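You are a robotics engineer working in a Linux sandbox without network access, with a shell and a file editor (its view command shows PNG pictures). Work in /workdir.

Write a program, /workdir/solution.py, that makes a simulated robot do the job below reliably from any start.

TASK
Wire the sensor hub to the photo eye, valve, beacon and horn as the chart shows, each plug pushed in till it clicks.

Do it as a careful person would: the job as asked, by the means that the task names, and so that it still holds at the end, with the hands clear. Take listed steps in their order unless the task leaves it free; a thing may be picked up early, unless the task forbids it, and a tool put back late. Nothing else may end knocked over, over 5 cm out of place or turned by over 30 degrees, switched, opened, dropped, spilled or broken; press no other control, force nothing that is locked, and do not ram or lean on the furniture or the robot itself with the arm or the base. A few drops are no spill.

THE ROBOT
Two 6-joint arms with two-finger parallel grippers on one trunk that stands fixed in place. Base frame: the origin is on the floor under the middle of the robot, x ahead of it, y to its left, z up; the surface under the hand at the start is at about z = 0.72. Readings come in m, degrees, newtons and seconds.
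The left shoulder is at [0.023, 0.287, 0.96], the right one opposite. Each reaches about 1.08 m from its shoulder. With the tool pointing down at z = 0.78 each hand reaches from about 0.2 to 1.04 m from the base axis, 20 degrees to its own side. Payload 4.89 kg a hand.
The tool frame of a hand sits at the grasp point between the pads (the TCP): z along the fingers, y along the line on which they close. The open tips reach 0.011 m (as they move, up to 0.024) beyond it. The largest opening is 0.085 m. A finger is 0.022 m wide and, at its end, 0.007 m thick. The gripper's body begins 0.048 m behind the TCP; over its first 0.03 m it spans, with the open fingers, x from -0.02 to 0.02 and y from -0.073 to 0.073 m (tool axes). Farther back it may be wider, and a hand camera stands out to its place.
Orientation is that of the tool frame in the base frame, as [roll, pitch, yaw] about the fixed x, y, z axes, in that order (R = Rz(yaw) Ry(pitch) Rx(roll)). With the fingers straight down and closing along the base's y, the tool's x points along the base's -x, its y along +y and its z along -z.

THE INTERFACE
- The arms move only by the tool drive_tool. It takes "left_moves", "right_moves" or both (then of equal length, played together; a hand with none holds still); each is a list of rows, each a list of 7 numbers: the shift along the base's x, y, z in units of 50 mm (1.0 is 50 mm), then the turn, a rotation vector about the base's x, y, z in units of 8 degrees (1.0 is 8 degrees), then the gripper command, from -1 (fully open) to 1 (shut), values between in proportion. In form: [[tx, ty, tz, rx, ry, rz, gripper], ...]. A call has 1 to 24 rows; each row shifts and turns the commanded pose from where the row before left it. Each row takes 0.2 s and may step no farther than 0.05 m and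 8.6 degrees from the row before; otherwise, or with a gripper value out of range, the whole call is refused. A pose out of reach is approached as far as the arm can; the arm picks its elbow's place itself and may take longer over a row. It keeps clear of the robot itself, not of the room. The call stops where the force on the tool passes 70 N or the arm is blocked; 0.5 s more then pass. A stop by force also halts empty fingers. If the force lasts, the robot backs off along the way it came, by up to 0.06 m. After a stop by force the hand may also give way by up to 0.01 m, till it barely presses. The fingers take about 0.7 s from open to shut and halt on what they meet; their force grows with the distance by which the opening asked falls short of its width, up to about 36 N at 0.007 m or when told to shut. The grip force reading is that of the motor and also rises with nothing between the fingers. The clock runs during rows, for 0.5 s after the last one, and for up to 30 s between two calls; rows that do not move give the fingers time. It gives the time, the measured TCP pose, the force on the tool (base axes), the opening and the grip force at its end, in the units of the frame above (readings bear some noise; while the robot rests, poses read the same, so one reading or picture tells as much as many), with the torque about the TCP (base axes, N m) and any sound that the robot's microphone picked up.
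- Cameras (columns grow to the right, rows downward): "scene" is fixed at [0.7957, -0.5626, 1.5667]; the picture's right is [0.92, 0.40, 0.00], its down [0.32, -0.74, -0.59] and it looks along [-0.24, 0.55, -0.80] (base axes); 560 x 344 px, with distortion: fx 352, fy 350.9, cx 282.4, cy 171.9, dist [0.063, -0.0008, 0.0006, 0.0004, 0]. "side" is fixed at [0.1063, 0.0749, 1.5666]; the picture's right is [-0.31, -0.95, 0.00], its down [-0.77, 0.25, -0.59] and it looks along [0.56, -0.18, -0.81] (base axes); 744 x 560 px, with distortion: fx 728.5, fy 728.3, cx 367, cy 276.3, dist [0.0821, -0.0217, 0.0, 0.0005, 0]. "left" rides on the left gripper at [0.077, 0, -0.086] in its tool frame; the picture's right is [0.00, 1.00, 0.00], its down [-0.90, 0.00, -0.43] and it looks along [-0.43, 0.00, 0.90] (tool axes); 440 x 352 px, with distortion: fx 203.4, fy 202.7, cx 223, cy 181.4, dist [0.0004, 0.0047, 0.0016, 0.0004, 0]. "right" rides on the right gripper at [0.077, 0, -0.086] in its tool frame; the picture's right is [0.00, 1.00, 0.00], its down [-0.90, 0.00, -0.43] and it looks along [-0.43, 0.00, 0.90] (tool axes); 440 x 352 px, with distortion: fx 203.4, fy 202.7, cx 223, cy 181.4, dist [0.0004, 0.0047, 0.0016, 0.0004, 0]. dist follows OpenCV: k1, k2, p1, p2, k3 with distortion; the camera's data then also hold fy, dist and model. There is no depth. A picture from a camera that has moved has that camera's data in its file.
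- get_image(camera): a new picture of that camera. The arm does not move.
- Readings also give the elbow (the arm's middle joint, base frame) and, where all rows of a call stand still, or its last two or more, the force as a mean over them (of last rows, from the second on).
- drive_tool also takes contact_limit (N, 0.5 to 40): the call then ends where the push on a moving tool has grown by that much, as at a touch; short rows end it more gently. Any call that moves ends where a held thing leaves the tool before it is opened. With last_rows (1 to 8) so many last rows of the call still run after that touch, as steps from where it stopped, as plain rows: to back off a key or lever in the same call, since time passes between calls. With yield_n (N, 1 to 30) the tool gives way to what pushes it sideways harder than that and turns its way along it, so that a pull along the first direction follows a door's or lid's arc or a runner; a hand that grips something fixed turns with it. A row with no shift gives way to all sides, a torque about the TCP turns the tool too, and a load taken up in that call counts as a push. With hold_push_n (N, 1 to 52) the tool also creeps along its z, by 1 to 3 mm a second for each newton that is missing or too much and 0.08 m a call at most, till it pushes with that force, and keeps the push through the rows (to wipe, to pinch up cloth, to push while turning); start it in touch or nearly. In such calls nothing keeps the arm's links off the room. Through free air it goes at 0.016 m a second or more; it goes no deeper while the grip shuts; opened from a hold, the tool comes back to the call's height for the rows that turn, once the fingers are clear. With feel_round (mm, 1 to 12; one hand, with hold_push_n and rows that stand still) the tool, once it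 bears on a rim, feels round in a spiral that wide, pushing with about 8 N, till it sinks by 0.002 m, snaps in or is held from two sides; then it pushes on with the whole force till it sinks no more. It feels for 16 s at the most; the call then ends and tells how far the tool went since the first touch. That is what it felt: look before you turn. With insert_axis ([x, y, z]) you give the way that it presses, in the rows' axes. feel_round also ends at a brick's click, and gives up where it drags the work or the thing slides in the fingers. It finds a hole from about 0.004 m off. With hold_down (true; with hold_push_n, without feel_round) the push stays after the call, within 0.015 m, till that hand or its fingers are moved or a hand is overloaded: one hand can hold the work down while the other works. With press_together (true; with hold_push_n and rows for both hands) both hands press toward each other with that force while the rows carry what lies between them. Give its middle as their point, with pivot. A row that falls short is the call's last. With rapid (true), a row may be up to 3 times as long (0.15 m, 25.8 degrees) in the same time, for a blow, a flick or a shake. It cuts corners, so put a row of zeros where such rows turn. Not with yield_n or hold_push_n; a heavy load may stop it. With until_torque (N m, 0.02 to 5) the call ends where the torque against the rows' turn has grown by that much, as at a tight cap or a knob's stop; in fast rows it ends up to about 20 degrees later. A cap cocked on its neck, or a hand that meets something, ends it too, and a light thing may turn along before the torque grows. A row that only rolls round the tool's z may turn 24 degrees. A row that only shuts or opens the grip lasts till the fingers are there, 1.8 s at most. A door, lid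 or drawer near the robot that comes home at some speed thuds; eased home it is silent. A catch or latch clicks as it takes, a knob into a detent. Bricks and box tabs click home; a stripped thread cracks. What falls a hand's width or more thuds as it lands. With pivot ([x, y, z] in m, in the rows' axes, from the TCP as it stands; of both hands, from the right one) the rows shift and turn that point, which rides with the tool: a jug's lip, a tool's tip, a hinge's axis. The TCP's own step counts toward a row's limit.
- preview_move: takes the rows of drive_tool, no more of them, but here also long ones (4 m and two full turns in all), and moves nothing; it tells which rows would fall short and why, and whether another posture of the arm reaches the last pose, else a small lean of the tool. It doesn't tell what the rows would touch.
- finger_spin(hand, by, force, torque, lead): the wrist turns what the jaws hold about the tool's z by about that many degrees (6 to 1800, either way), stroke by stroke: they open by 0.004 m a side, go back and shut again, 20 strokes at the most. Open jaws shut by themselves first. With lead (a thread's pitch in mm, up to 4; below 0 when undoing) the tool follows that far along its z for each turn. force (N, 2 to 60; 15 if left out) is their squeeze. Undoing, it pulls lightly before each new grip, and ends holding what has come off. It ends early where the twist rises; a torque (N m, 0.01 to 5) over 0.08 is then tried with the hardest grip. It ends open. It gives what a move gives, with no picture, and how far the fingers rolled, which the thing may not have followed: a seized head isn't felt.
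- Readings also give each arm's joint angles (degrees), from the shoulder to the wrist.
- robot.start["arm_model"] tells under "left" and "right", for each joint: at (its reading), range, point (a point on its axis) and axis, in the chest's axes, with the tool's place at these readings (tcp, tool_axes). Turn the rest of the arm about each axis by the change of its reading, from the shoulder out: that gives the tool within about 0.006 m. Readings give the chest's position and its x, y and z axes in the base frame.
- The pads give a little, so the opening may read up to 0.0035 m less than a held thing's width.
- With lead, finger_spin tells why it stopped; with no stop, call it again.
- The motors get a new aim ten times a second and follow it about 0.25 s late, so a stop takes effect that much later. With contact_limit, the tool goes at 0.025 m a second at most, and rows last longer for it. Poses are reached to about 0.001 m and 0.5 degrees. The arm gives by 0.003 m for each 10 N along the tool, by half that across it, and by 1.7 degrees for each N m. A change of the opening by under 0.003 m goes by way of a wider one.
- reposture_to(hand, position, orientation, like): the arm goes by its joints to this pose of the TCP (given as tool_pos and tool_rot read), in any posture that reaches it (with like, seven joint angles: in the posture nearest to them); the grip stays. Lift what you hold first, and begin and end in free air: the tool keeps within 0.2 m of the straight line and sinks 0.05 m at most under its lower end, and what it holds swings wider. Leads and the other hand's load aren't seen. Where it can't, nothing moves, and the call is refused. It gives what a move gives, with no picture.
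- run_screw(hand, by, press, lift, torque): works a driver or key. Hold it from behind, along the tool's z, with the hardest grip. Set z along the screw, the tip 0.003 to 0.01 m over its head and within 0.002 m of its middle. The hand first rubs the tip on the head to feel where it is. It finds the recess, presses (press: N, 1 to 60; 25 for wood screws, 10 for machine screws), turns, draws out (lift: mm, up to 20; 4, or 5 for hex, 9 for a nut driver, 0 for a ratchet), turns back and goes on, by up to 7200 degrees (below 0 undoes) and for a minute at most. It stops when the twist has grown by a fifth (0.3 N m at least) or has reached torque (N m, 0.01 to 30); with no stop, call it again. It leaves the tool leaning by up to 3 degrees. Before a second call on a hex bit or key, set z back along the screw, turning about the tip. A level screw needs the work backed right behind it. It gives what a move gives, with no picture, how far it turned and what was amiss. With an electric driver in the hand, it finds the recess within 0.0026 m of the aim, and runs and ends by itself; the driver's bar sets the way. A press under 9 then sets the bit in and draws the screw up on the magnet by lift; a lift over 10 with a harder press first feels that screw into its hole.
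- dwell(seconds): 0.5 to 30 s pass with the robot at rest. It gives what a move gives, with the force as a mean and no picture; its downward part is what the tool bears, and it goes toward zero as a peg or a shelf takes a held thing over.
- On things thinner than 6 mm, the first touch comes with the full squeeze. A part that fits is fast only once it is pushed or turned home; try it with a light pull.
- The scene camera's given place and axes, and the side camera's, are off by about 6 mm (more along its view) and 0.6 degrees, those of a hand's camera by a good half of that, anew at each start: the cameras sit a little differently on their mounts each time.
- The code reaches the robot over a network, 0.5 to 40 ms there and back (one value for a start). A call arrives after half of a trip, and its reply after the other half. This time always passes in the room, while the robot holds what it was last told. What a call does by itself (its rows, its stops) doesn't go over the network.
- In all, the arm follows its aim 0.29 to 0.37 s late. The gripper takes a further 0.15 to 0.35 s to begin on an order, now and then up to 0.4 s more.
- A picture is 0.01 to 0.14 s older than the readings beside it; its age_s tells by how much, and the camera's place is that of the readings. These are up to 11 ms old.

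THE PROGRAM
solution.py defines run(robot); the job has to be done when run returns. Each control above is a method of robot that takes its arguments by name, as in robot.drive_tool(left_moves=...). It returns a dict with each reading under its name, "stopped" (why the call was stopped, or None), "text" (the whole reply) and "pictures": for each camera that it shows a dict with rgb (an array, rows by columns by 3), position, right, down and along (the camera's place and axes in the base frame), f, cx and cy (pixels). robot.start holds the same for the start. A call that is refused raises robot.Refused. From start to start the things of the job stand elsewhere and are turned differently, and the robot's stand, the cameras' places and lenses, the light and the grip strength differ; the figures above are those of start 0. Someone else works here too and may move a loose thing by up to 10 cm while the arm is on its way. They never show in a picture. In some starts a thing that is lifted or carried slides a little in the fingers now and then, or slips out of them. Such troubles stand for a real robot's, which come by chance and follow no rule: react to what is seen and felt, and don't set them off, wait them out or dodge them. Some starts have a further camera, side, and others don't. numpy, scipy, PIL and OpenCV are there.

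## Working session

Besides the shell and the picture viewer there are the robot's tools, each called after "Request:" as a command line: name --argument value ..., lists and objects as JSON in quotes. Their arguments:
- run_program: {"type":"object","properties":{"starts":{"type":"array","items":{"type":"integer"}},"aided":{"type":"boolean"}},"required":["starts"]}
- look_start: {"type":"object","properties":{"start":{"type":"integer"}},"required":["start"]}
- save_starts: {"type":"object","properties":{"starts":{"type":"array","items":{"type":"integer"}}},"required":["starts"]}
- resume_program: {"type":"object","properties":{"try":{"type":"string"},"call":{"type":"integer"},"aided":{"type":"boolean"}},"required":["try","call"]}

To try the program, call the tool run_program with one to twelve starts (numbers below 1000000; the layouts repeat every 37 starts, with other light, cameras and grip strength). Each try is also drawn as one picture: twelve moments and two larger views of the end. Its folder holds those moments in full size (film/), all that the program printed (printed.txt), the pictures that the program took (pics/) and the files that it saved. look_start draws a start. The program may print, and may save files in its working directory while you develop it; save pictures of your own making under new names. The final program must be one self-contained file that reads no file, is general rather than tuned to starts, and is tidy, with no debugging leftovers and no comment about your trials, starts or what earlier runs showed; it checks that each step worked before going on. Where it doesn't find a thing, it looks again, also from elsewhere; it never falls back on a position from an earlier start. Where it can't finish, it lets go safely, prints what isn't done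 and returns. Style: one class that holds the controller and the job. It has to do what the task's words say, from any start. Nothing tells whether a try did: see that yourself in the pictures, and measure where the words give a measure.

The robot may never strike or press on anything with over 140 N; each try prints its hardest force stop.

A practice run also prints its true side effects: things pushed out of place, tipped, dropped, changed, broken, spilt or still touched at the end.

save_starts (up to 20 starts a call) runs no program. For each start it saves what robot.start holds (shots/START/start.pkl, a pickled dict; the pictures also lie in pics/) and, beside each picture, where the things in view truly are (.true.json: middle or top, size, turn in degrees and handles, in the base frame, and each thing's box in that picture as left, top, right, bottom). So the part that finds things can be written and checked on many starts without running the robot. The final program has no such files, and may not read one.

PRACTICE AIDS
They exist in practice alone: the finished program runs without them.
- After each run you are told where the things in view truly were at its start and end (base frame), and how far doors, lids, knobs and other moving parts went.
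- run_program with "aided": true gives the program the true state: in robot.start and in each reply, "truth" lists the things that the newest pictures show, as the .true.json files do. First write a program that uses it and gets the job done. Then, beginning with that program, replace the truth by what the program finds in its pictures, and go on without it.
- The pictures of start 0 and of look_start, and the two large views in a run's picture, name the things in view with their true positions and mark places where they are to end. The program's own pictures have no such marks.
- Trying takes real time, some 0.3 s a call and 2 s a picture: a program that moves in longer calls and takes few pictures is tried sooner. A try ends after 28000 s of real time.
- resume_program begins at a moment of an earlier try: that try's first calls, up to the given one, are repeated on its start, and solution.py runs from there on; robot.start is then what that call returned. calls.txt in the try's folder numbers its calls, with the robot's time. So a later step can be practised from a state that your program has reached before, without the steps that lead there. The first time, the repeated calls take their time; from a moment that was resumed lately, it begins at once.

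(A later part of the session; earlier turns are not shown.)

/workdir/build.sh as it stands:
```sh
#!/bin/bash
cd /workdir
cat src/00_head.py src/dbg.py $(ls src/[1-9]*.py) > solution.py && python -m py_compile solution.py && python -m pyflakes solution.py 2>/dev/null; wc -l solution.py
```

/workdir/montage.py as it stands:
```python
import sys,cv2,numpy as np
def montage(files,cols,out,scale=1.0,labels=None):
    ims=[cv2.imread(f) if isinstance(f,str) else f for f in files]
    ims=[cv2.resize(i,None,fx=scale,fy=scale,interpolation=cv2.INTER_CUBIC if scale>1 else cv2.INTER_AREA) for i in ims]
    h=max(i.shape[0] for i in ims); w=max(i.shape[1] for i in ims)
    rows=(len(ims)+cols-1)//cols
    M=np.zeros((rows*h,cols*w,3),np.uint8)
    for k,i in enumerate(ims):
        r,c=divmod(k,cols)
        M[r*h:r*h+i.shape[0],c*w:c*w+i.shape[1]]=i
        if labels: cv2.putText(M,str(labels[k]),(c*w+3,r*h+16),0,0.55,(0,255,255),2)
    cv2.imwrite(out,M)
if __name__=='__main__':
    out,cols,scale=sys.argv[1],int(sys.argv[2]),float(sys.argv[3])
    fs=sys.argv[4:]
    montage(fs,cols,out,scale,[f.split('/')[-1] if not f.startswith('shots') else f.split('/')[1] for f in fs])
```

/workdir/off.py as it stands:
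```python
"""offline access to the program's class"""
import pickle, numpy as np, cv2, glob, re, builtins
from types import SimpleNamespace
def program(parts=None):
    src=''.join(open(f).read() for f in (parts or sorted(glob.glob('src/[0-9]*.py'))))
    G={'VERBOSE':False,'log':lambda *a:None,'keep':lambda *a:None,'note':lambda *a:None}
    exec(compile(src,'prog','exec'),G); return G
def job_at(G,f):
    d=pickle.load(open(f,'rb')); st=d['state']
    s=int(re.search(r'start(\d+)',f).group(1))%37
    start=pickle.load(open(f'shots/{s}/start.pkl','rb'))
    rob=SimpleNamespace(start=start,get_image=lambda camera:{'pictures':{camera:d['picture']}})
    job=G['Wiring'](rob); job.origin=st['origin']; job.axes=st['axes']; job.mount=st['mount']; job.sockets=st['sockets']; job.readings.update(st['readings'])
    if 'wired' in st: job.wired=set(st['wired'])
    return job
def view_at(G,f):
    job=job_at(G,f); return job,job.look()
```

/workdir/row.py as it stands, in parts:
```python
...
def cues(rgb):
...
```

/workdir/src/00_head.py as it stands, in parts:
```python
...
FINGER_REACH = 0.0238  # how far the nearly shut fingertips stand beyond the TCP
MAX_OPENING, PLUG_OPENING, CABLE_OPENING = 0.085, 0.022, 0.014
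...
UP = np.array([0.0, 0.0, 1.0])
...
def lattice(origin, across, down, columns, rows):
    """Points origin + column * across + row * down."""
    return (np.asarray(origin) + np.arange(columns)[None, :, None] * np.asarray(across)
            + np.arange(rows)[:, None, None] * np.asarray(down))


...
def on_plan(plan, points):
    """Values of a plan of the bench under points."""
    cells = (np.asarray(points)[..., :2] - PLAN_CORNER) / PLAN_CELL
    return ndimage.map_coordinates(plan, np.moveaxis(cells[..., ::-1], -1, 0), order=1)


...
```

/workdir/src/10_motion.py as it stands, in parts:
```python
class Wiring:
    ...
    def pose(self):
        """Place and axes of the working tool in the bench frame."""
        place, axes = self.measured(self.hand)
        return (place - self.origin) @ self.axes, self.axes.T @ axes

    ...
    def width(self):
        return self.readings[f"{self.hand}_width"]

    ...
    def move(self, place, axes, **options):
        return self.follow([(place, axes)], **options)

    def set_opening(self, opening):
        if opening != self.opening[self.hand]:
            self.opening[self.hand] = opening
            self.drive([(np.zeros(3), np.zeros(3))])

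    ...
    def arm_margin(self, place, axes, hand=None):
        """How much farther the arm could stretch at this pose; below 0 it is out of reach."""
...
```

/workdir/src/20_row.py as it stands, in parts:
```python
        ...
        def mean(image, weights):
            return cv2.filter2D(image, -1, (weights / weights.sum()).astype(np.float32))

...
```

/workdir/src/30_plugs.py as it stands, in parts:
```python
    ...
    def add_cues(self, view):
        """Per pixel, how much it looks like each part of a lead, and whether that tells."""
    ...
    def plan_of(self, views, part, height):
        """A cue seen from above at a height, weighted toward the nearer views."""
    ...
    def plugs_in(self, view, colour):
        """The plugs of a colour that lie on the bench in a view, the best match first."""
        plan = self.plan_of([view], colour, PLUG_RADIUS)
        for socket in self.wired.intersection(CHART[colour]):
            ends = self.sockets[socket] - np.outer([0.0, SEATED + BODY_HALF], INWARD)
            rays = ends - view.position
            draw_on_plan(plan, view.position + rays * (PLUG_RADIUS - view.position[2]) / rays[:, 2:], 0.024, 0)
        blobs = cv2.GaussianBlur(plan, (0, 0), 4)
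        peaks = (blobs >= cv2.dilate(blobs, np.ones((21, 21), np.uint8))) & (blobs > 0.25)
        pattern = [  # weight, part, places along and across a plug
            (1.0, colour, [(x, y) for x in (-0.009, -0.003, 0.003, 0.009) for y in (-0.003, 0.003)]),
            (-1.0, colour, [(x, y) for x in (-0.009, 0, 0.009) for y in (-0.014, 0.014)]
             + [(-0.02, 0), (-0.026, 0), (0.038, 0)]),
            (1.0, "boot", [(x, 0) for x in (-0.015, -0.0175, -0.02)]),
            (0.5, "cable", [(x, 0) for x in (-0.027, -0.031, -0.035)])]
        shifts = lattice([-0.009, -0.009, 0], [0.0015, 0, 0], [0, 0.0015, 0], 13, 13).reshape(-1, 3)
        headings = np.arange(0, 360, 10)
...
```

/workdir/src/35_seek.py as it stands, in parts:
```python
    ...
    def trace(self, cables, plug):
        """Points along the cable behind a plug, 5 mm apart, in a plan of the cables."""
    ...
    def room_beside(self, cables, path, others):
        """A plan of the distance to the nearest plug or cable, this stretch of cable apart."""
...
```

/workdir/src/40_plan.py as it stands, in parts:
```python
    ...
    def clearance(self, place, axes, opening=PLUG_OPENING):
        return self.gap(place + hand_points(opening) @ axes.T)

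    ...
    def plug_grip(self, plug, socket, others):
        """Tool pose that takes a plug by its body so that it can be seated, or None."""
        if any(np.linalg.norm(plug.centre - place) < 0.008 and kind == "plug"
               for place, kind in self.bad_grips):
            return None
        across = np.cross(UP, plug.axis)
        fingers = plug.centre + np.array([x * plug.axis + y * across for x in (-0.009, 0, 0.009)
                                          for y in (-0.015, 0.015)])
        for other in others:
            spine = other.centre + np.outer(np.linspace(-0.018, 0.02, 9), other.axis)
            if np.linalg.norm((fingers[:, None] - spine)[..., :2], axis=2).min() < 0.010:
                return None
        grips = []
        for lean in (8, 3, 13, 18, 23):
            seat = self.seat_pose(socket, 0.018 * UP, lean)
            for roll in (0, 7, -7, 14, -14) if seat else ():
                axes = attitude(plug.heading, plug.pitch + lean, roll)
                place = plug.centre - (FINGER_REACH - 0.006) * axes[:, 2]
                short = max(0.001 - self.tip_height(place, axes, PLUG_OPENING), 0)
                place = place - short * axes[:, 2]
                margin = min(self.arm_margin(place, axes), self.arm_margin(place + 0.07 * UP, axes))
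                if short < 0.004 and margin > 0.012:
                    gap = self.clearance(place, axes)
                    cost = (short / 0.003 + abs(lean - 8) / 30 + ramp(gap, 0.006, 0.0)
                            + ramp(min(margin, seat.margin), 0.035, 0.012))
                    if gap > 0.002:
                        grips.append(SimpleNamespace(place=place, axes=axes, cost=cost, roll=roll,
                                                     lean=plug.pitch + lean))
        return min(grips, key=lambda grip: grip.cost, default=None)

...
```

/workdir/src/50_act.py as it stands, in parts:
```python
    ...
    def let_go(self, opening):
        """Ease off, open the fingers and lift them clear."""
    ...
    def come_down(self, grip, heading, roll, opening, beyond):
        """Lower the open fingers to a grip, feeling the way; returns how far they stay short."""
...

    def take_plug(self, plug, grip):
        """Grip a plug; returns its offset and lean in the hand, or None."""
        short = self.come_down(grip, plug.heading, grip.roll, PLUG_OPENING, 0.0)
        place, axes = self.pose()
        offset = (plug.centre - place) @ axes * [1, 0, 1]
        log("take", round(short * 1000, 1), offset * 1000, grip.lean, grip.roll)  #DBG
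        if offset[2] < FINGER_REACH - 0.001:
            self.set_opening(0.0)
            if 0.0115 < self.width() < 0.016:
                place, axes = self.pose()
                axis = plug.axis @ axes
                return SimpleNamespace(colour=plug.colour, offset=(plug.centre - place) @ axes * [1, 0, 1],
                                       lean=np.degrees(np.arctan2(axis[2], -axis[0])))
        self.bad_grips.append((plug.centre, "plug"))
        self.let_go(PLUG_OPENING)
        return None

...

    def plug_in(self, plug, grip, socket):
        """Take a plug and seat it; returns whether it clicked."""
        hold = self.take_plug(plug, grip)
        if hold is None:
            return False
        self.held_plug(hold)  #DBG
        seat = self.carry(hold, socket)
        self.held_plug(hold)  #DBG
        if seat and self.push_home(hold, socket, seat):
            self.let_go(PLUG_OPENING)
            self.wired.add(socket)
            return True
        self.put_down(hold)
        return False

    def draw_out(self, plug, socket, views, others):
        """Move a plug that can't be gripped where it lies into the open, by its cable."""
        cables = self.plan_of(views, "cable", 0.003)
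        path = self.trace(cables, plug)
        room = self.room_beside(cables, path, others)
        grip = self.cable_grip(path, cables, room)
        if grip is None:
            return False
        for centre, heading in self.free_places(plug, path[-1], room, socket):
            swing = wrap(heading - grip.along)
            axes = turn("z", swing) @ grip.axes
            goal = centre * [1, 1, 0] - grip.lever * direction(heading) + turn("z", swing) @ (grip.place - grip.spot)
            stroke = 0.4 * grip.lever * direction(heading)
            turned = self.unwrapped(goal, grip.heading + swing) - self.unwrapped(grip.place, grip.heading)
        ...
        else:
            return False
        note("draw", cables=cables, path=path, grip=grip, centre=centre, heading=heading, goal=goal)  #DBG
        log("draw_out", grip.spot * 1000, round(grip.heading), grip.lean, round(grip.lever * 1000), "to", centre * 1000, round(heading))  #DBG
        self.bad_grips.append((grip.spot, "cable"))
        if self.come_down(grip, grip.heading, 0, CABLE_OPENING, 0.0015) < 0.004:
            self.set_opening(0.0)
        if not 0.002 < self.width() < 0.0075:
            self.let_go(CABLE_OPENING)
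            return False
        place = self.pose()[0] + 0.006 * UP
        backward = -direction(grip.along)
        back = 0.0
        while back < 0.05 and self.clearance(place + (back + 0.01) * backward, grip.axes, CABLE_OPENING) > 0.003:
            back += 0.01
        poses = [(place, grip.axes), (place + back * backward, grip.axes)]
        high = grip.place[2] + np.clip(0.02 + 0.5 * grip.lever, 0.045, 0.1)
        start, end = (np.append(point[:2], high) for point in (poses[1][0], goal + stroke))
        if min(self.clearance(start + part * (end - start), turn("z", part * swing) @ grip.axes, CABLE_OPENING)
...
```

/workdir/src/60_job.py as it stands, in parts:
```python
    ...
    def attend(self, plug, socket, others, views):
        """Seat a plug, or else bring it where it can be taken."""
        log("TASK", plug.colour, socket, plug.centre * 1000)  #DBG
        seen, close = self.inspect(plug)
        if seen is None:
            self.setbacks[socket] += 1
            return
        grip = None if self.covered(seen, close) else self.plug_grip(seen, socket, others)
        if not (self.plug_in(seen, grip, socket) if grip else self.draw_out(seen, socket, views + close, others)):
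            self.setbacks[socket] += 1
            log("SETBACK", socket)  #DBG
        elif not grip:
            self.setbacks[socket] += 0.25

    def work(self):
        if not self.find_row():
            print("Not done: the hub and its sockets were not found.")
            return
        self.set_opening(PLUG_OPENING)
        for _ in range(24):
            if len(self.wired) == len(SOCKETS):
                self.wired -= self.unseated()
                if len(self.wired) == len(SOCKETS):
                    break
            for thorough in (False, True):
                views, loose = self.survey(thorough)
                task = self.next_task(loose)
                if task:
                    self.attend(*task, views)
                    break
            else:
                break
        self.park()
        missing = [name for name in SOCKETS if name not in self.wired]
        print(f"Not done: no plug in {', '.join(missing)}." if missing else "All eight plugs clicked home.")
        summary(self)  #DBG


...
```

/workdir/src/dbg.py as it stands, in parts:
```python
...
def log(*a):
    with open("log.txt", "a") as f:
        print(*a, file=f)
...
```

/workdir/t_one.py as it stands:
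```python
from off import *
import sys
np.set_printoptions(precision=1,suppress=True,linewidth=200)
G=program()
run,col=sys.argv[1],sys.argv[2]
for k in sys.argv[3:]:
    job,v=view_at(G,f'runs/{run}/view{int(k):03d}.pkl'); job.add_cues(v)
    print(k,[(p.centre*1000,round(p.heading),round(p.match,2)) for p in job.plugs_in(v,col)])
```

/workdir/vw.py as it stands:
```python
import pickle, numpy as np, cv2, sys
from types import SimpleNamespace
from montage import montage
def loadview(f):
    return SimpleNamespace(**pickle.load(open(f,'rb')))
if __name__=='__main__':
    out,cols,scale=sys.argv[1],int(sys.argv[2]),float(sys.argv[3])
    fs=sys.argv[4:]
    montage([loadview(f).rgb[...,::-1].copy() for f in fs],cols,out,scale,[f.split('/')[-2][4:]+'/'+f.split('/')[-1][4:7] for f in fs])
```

View /workdir/runs/010_start5/film.png

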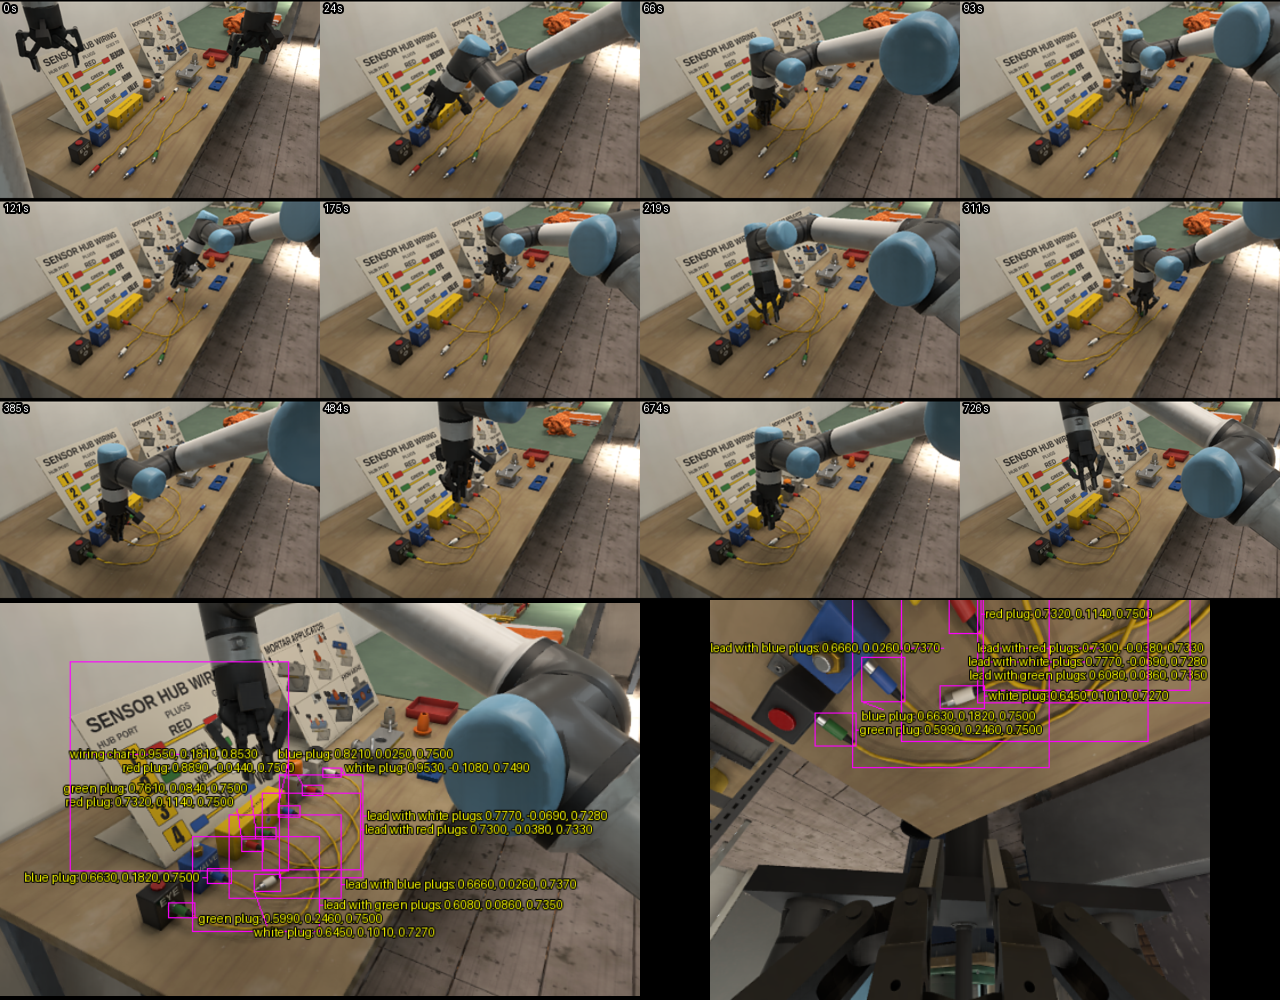

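```bash
cd /workdir && python t_one.py 010_start5 white 29 30 31 32 33; python vw.py /tmp/a.png 3 1.2 runs/010_start5/view03{1,2,3}.pkl runs/010_start32/view0{54,55,56}.pkl; grep -A40 "^VIEW 56" runs/010_start32/log.txt | head -12 | cut -c1-150;  grep -A40 "^VIEW 60" runs/010_start32/log.txt | head -12 | cut -c1-150
```

```text
29 [(array([-112.4,  -87.9,    7. ]), 162, 0.82)]
30 [(array([-111.3,  -87. ,    7. ]), 160, 0.82)]
31 [(array([-112. ,  -85.7,    6.5]), 160, 0.68)]
32 []
33 []
VIEW 56
inspect green [ 104.8 -186.1    6.9] -1.9 -2.3 0.84 [ 104.9 -186.2    7.1]
  flat [ 104.9 -186.2    7. ] -2.5 -0.0 0.84
draw_out [  27.3 -188.2    0. ] 4 0 78 to [  80. -210.    7.] -14
drive 336.6 [ 119.8 -185.4  100. ] [-0.1 -0.2  1.1] 0.0136  
drive 338.1 [  26.5 -188.2   79.1] [-0.2  0.2  0.3] 0.0136  
drive 340.2 [  27.9 -187.9   44.2] [-0.3 -0.   0.1] 0.0136  
drive 342.3 [  27.7 -188.3   28.3] [ 0.1 -0.3  0. ] 0.0136 stopped in row 8 (right hand): the force on the tool changed by as muc 
drive 343.6 [  27.  -189.4  119.7] [-0.9 -0.5 -0.2] 0.0136  
SETBACK port 2
drive 347.5 [ 170.3 -161.9  256.2] [0.6 0.2 0. ] 0.0136  
VIEW 57
VIEW 60
inspect green [ 104.7 -186.     7.1] -2.3 -1.8 0.84 [ 104.8 -186.1    7.5]
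  flat [ 104.9 -186.     7. ] -2.7 -0.0 0.83
draw_out [  14.7 -188.1    0. ] 1 0 90 to [  80. -210.    7.] -14
drive 360.1 [  14.2 -187.4   78.8] [-1.2  0.1  0.2] 0.0136  
drive 362.2 [  14.7 -188.5   44.1] [ 0.1 -0.1  0.9] 0.0136  
drive 364.4 [  14.7 -188.4   28.2] [ 0.4 -0.4  0.9] 0.0136 stopped in row 8 (right hand): the force on the tool changed by as muc 
drive 365.7 [  15.4 -188.9  119.2] [-0.1  0.8 -0.4] 0.0136  
SETBACK port 2
drive 369.6 [ 170.3 -162.3  257.6] [-0.2  0.1  0.2] 0.0136  
VIEW 61
drive 372.3 [-170.1 -162.3  258.2] [-0.3  0.8 -0.1] 0.0136  
```

View /tmp/a.png

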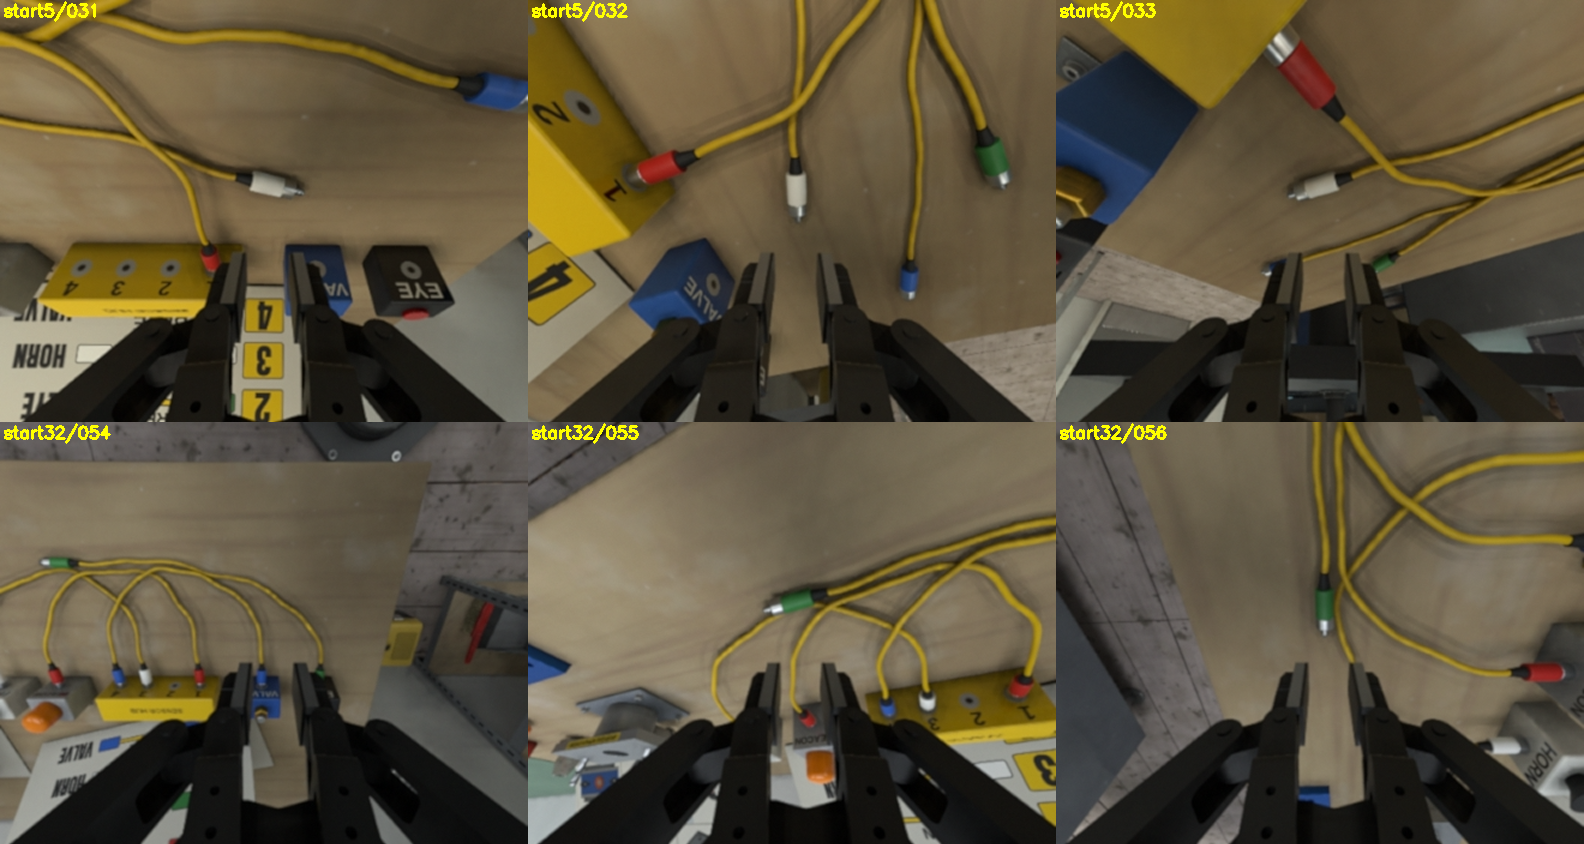

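```bash
cd /workdir && cat > t_white.py <<'EOF'
from off import *
import sys,re,os
np.set_printoptions(precision=2,suppress=True,linewidth=200)
G=program()
def logs(job,v):
    rgb=v.rgb.astype(np.float32)
    bench=G['lattice']([-0.34,-0.29,0],[0.005,0,0],[0,0.005,0],132,56)
    seen=G['sample'](v,v.clear.astype(np.float32),bench)>0.99
    wood=np.median(G['sample'](v,rgb,bench)[seen],axis=0)
    r,g,b=np.log(rgb/wood+0.04).transpose(2,0,1)
    return np.dstack([r-g,g-b,(r+g+b)/3]).astype(np.float32),wood
def stats(run,k,c,h):
    job,v=view_at(G,f'runs/{run}/view{k:03d}.pkl'); L,wood=logs(job,v)
    ax=G['direction'](h); ac=np.cross([0,0,1],ax)
    body=G['lattice'](c-0.008*ax-0.002*ac,0.001*ax,0.001*ac,17,5)
    ring=np.concatenate([G['lattice'](c-0.008*ax+s*0.018*ac,0.001*ax,0.001*ac,17,2) for s in (-1,1)])
    print(run,k,'wood',wood,'body',np.median(G['sample'](v,L,body).reshape(-1,3),axis=0),'ring',np.median(G['sample'](v,L,ring).reshape(-1,3),axis=0))
for k in (29,30,31,32,33): stats('010_start5',k,np.array([-0.1115,-0.087,0.007]),160)
for run in ['010_start2','010_start32','010_start23','010_start5','009_start2','009_start32']:
    k=0
    for line in open(f'runs/{run}/log.txt'):
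        if line.startswith('VIEW'): k=int(line.split()[1])
        if line.startswith('inspect white'):
            m=re.match(r'inspect (\w+) \[(.*?)\] (\S+) (\S+) (\S+)',line)
            c=np.array(m.group(2).split(),float)/1000
            if k<40:
              for kk in (k-1,k): stats(run,kk,c,float(m.group(3)))
EOF
python t_white.py
```

```text
010_start5 29 wood [113.12  95.43  66.42] body [-0.14 -0.25  0.65] ring [ 0.01 -0.02 -0.05]
010_start5 30 wood [132.46 111.69  77.34] body [-0.16 -0.27  0.68] ring [ 0.   -0.03 -0.02]
010_start5 31 wood [121.89 103.62  71.96] body [-0.14 -0.26  0.53] ring [ 0.01 -0.02 -0.1 ]
010_start5 32 wood [101.3   86.48  60.82] body [-0.13 -0.24  0.78] ring [ 0.02 -0.01  0.02]
010_start5 33 wood [109.3   92.63  65.03] body [-0.12 -0.2   0.43] ring [ 0.   -0.01 -0.18]
010_start2 23 wood [131.72 107.98  84.7 ] body [-0.14 -0.22  0.58] ring [-0.01 -0.03 -0.08]
010_start2 24 wood [123.45 102.98  82.32] body [-0.13 -0.21  0.58] ring [ 0.01 -0.   -0.15]
010_start2 29 wood [127.18 104.21  81.27] body [-0.13 -0.21  0.58] ring [ 0.   -0.01 -0.16]
010_start2 30 wood [98.09 80.43 62.11] body [-0.14 -0.24  0.83] ring [ 0.01  0.   -0.14]
010_start32 9 wood [118.71 106.52  85.37] body [-0.13 -0.21  0.54] ring [-0.02 -0.03 -0.02]
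010_start32 10 wood [114.32 103.08  82.  ] body [-0.12 -0.22  0.52] ring [-0.02 -0.03 -0.12]
010_start32 15 wood [118.   107.06  85.  ] body [-0.11 -0.21  0.57] ring [ 0.   -0.01 -0.06]
010_start32 16 wood [103.68  93.86  74.05] body [-0.12 -0.22  0.77] ring [-0.   -0.02  0.04]
010_start23 19 wood [165.36 144.85 112.09] body [-0.12 -0.22  0.5 ] ring [ 0.   -0.   -0.08]
010_start23 20 wood [156.24 137.14 104.76] body [-0.12 -0.23  0.45] ring [ 0.01  0.   -0.12]
010_start23 25 wood [146.99 129.6   97.57] body [-0.12 -0.24  0.55] ring [ 0.01 -0.01 -0.08]
010_start23 26 wood [143.99 125.38  94.14] body [-0.13 -0.26  0.73] ring [ 0.   -0.02  0.04]
010_start5 25 wood [128.68 108.24  74.48] body [-0.15 -0.27  0.62] ring [-0.03 -0.07  0.02]
010_start5 26 wood [107.11  90.66  64.07] body [-0.15 -0.25  0.53] ring [-0.01 -0.02 -0.14]
009_start2 18 wood [112.03  92.72  73.69] body [-0.14 -0.21  0.57] ring [ 0.   -0.   -0.13]
009_start2 19 wood [114.11  95.06  75.92] body [-0.13 -0.21  0.54] ring [ 0.01  0.   -0.17]
009_start32 14 wood [114.32 102.94  81.47] body [-0.13 -0.22  0.67] ring [-0.01 -0.01 -0.09]
009_start32 15 wood [100.51  91.1   73.21] body [-0.13 -0.21  0.73] ring [ 0.    0.01 -0.04]
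009_start32 36 wood [130.7  117.86  94.58] body [-0.13 -0.22  0.55] ring [-0.01 -0.03 -0.26]
009_start32 37 wood [114.   104.11  84.68] body [-0.12 -0.21  0.65] ring [-0.   -0.01 -0.11]
```

```bash
cd /workdir && cat > t_dbg.py <<'EOF'
from off import *
import sys
from montage import montage
np.set_printoptions(precision=1,suppress=True,linewidth=200)
G=program(); G['VERBOSE']=True; G['log']=print
run,col=sys.argv[1],sys.argv[2]; ims=[]
for k in sys.argv[3:]:
    job,v=view_at(G,f'runs/{run}/view{int(k):03d}.pkl'); job.add_cues(v)
    print(k,v.position*1000,[(p.centre*1000,round(p.heading),round(p.match,2)) for p in job.plugs_in(v,col)])
    ims+= [v.rgb[...,::-1].copy(),(np.dstack([v.cues['boot'],v.cues['cable']*0.6+0.3*(1-v.known[col]),v.cues[col]])*255).astype(np.uint8)]
montage(ims,2 if len(ims)==2 else 4,'/tmp/a.png',1.0,['']*len(ims))
EOF
python t_dbg.py 010_start5 white 32 33
```

```text
32 [ -44.2 -112.8  171.9] []
33 [-29.6   6.5 142.1] []
```

View /tmp/a.png

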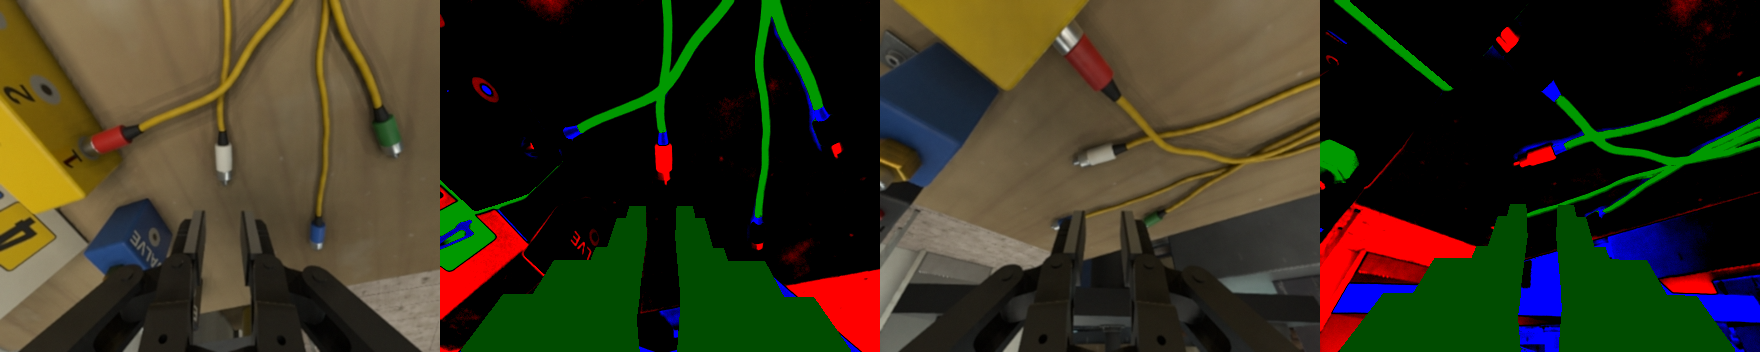

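```bash
cd /workdir && cat > sub.py <<'EOF'
def sub(f,*pairs):
    f='/workdir/src/'+f
    s=open(f).read()
    for a,b in pairs:
        assert s.count(a)==1,(f,a,s.count(a))
        s=s.replace(a,b)
    open(f,'w').write(s)
def replace_def(f,name,new):
    import re
    f='/workdir/src/'+f
    s=open(f).read()
    m=re.search(r'^( *)def %s\('%name,s,re.M); ind=m.group(1)
    n=re.search(r'^%s(def |# ---|@|class )'%ind,s[m.end():],re.M)
    end=m.end()+n.start() if n else len(s)
    open(f,'w').write(s[:m.start()]+new.strip('\n')+'\n\n'+('\n' if not ind else '')+s[end:])
EOF
python - <<'EOF'
from sub import *
sub('30_plugs.py',('''        blobs = cv2.GaussianBlur(plan, (0, 0), 4)
        peaks = (blobs >= cv2.dilate(blobs, np.ones((21, 21), np.uint8))) & (blobs > 0.25)''',
'''        blobs = cv2.GaussianBlur(plan, (0, 0), 4) - cv2.GaussianBlur(plan, (0, 0), 14)
        peaks = (blobs >= cv2.dilate(blobs, np.ones((21, 21), np.uint8))) & (blobs > 0.2)'''))
sub('40_plan.py',('''        if any(np.linalg.norm(plug.centre - place) < 0.008 and kind == "plug"
               for place, kind in self.bad_grips):
            return None
''','''        failed = [kind for place, kind in self.bad_grips if np.linalg.norm(plug.centre - place) < 0.008]
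        if 2 * failed.count("plug") > failed.count("draw"):
            return None
'''))
replace_def('50_act.py','take_plug','''
    def take_plug(self, plug, grip, room):
        """Grip a plug; returns its offset and lean in the hand, or None."""
        short = self.come_down(grip, plug.heading, grip.roll, PLUG_OPENING, 0.0)
        place, axes = self.pose()
        depth = FINGER_REACH - (plug.centre - place) @ axes[:, 2]
        log("take", round(short * 1000, 1), round(depth * 1000, 1), round(grip.lean), grip.roll)  #DBG
        if depth > 0.001:
            self.set_opening(0.0)
            if 0.0115 < self.width() < 0.016:
                place, axes = self.pose()
                axis = plug.axis @ axes
                return SimpleNamespace(colour=plug.colour, offset=(plug.centre - place) @ axes * [1, 0, 1],
                                       lean=np.degrees(np.arctan2(axis[2], -axis[0])))
            log("  width", self.width())  #DBG
        elif depth > -0.004:
            self.nudge(plug, room)
        self.bad_grips.append((plug.centre, "plug"))
        self.let_go(PLUG_OPENING)
        return None

    def nudge(self, plug, room):
        """Cage a plug with fingers that a cable holds up, and slide it to where there is room."""
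        place, axes = self.pose()
        place[2] += 0.0008
        across = np.cross(UP, plug.axis)
        beside = lattice(plug.centre - 0.011 * plug.axis - 0.015 * across, 0.03 * across, 0.011 * plug.axis, 2, 3)
        shifts = [step * across for step in (0.014, -0.014, 0.02, -0.02, 0.028, -0.028)
                  if self.clearance(place + step * across, axes) > 0.003
                  and self.arm_margin(place + step * across, axes) > 0.012]
        if shifts:
            shift = max(shifts, key=lambda shift: np.minimum(on_plan(room, beside + shift), 0.014).mean()
                        - 0.05 * np.linalg.norm(shift))
            log("nudge", shift * 1000)  #DBG
            self.move(place, axes)
            self.set_opening(0.016)
            self.move(place + shift, axes, contact_limit=4, pace=0.004)
''')
sub('50_act.py',('def plug_in(self, plug, grip, socket):','def plug_in(self, plug, grip, socket, room):'),
('self.take_plug(plug, grip)','self.take_plug(plug, grip, room)'),
('''    def draw_out(self, plug, socket, views, others):''','''    def draw_out(self, plug, socket, cables, path, room):'''),
('''        cables = self.plan_of(views, "cable", 0.003)
        path = self.trace(cables, plug)
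        room = self.room_beside(cables, path, others)
''','''        self.bad_grips.append((plug.centre, "draw"))
'''),
('''            self.let_go(CABLE_OPENING)
            return False
''','''            log("  cable width", self.width(), self.pose()[0] * 1000)  #DBG
            self.let_go(CABLE_OPENING)
            return False
'''))
sub('60_job.py',('''        if not (self.plug_in(seen, grip, socket) if grip else self.draw_out(seen, socket, views + close, others)):
''','''        cables = self.plan_of(views + close, "cable", 0.003)
        path = self.trace(cables, seen)
        room = self.room_beside(cables, path, others)
        if not (self.plug_in(seen, grip, socket, room) if grip else self.draw_out(seen, socket, cables, path, room)):
'''),('''            self.setbacks[socket] += 1
            return
''','''            self.setbacks[socket] += 1
            log("SETBACK unseen", socket)  #DBG
            return
'''),('range(24)','range(30)'))
EOF
cat > an.py <<'EOF'
"""compact account of runs: one line per task, anomalies spelled out"""
import sys,re,glob
def account(run):
    k=0; out=[]; cur=None; held=[]
    for line in open(f'runs/{run}/log.txt'):
        w=line.split()
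        if not w: continue
        if w[0]=='VIEW': k=int(w[1]); continue
        nums=lambda s:[float(x) for x in re.findall(r'-?\d+\.?\d*',s)]
        if w[0]=='TASK':
            n=nums(line[line.index('['):]); cur=dict(k=k,name=' '.join(line[5:line.index('[')].split()),at=(round(n[0]),round(n[1])),notes=[],odd=False); out.append(cur); held=[]
        elif cur is None: continue
        elif w[0]=='inspect':
            n=nums(line); cur['notes'].append(f'h{n[3]%360:.0f}'); cur['zp']=(n[2],n[4]); cur['flat']=False
        elif w[0]=='flat': cur['flat']=True
        elif w[0]=='take':
            n=nums(line)
            if not cur['flat']: cur['notes'].append('z%.1f p%.0f'%cur['zp'])
            if n[0]>2: cur['notes'].append(f'depth{n[1]}')
        elif w[0]=='held':
            held.append(nums(line))
            if len(held)==2 and abs(held[1][0]-held[0][0]+0.8)>1.6: cur['notes'].append(f'SLID{held[0]}{held[1]}'); cur['odd']=True
        elif w[0]=='pushed' and 'snap' in line: cur['notes'].append('ok')
        elif w[0]=='seated':
            n=nums(line[line.index('['):])
            if n[4]<0.55 or abs(n[1]+1.5)>1.6: cur['notes'].append(line.strip()); cur['odd']=True
        elif w[0]=='draw_out':
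            n=nums(line); cur['notes'].append(f'draw lever{n[5]:.0f}->({n[6]:.0f},{n[7]:.0f},h{n[9]:.0f})'); cur['odd']=True
        elif w[0]=='drive':
            if 'stopped' in line and 'changed by as' not in line and 'it sank' not in line and 'snap' not in line: cur['notes'].append('STOP<'+line[line.index('stopped')+14:].strip()[:75]+'>'); cur['odd']=True
            h=re.findall(r'heard: ([a-z, ]+)',line)
            if h and h!=['snap']: cur['notes'].append('HEARD '+h[0]); cur['odd']=True
        elif w[0] in('survey','fit','match'): pass
        else: cur['notes'].append(re.sub(r'\s+',' ',line.strip())[:60]); cur['odd']=True
    print('==',run,len(out),'tasks')
    for t in out:
        if t['odd'] or '-a' in sys.argv: print(f" v{t['k']} {t['name']} {t['at']}:",'; '.join(t['notes']))
for a in sys.argv[1:]:
    if a[0]!='-':
        for r in sorted(glob.glob(f'runs/{a}*' if '_' not in a else f'runs/{a}')): account(r[5:])
EOF
python an.py 010_start23; python t_one.py 010_start5 white 31 32 33; ./build.sh
```

```text
== 010_start23 11 tasks
 v14 red beacon (256, -12): h20; draw lever103->(250,-150,h-19)
 v18 white horn (144, -89): h4; z9.5 p5; SLID[-21.5, 1.0, 0.0144][-20.0, 1.0, 0.0144]; pushed [-0.2 -8.8 -1.1]; felt [-0.7 2.1 2.3] heard: snap
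 v30 red beacon (282, -116): h22; draw lever68->(260,-180,h0); SETBACK beacon
 v46 green port 2 (114, -186): h1; draw lever53->(70,-220,h-22); SETBACK port 2
31 [(array([-112. ,  -85.7,    6.5]), 160, 0.68)]
32 [(array([-112.5,  -87.9,    7.1]), 163, 0.91), (array([-359.8, -198.3,    7.4]), 277, 0.73)]
33 [(array([-113.5,  -90.1,    6.6]), 169, 0.76)]
1168 solution.py
```

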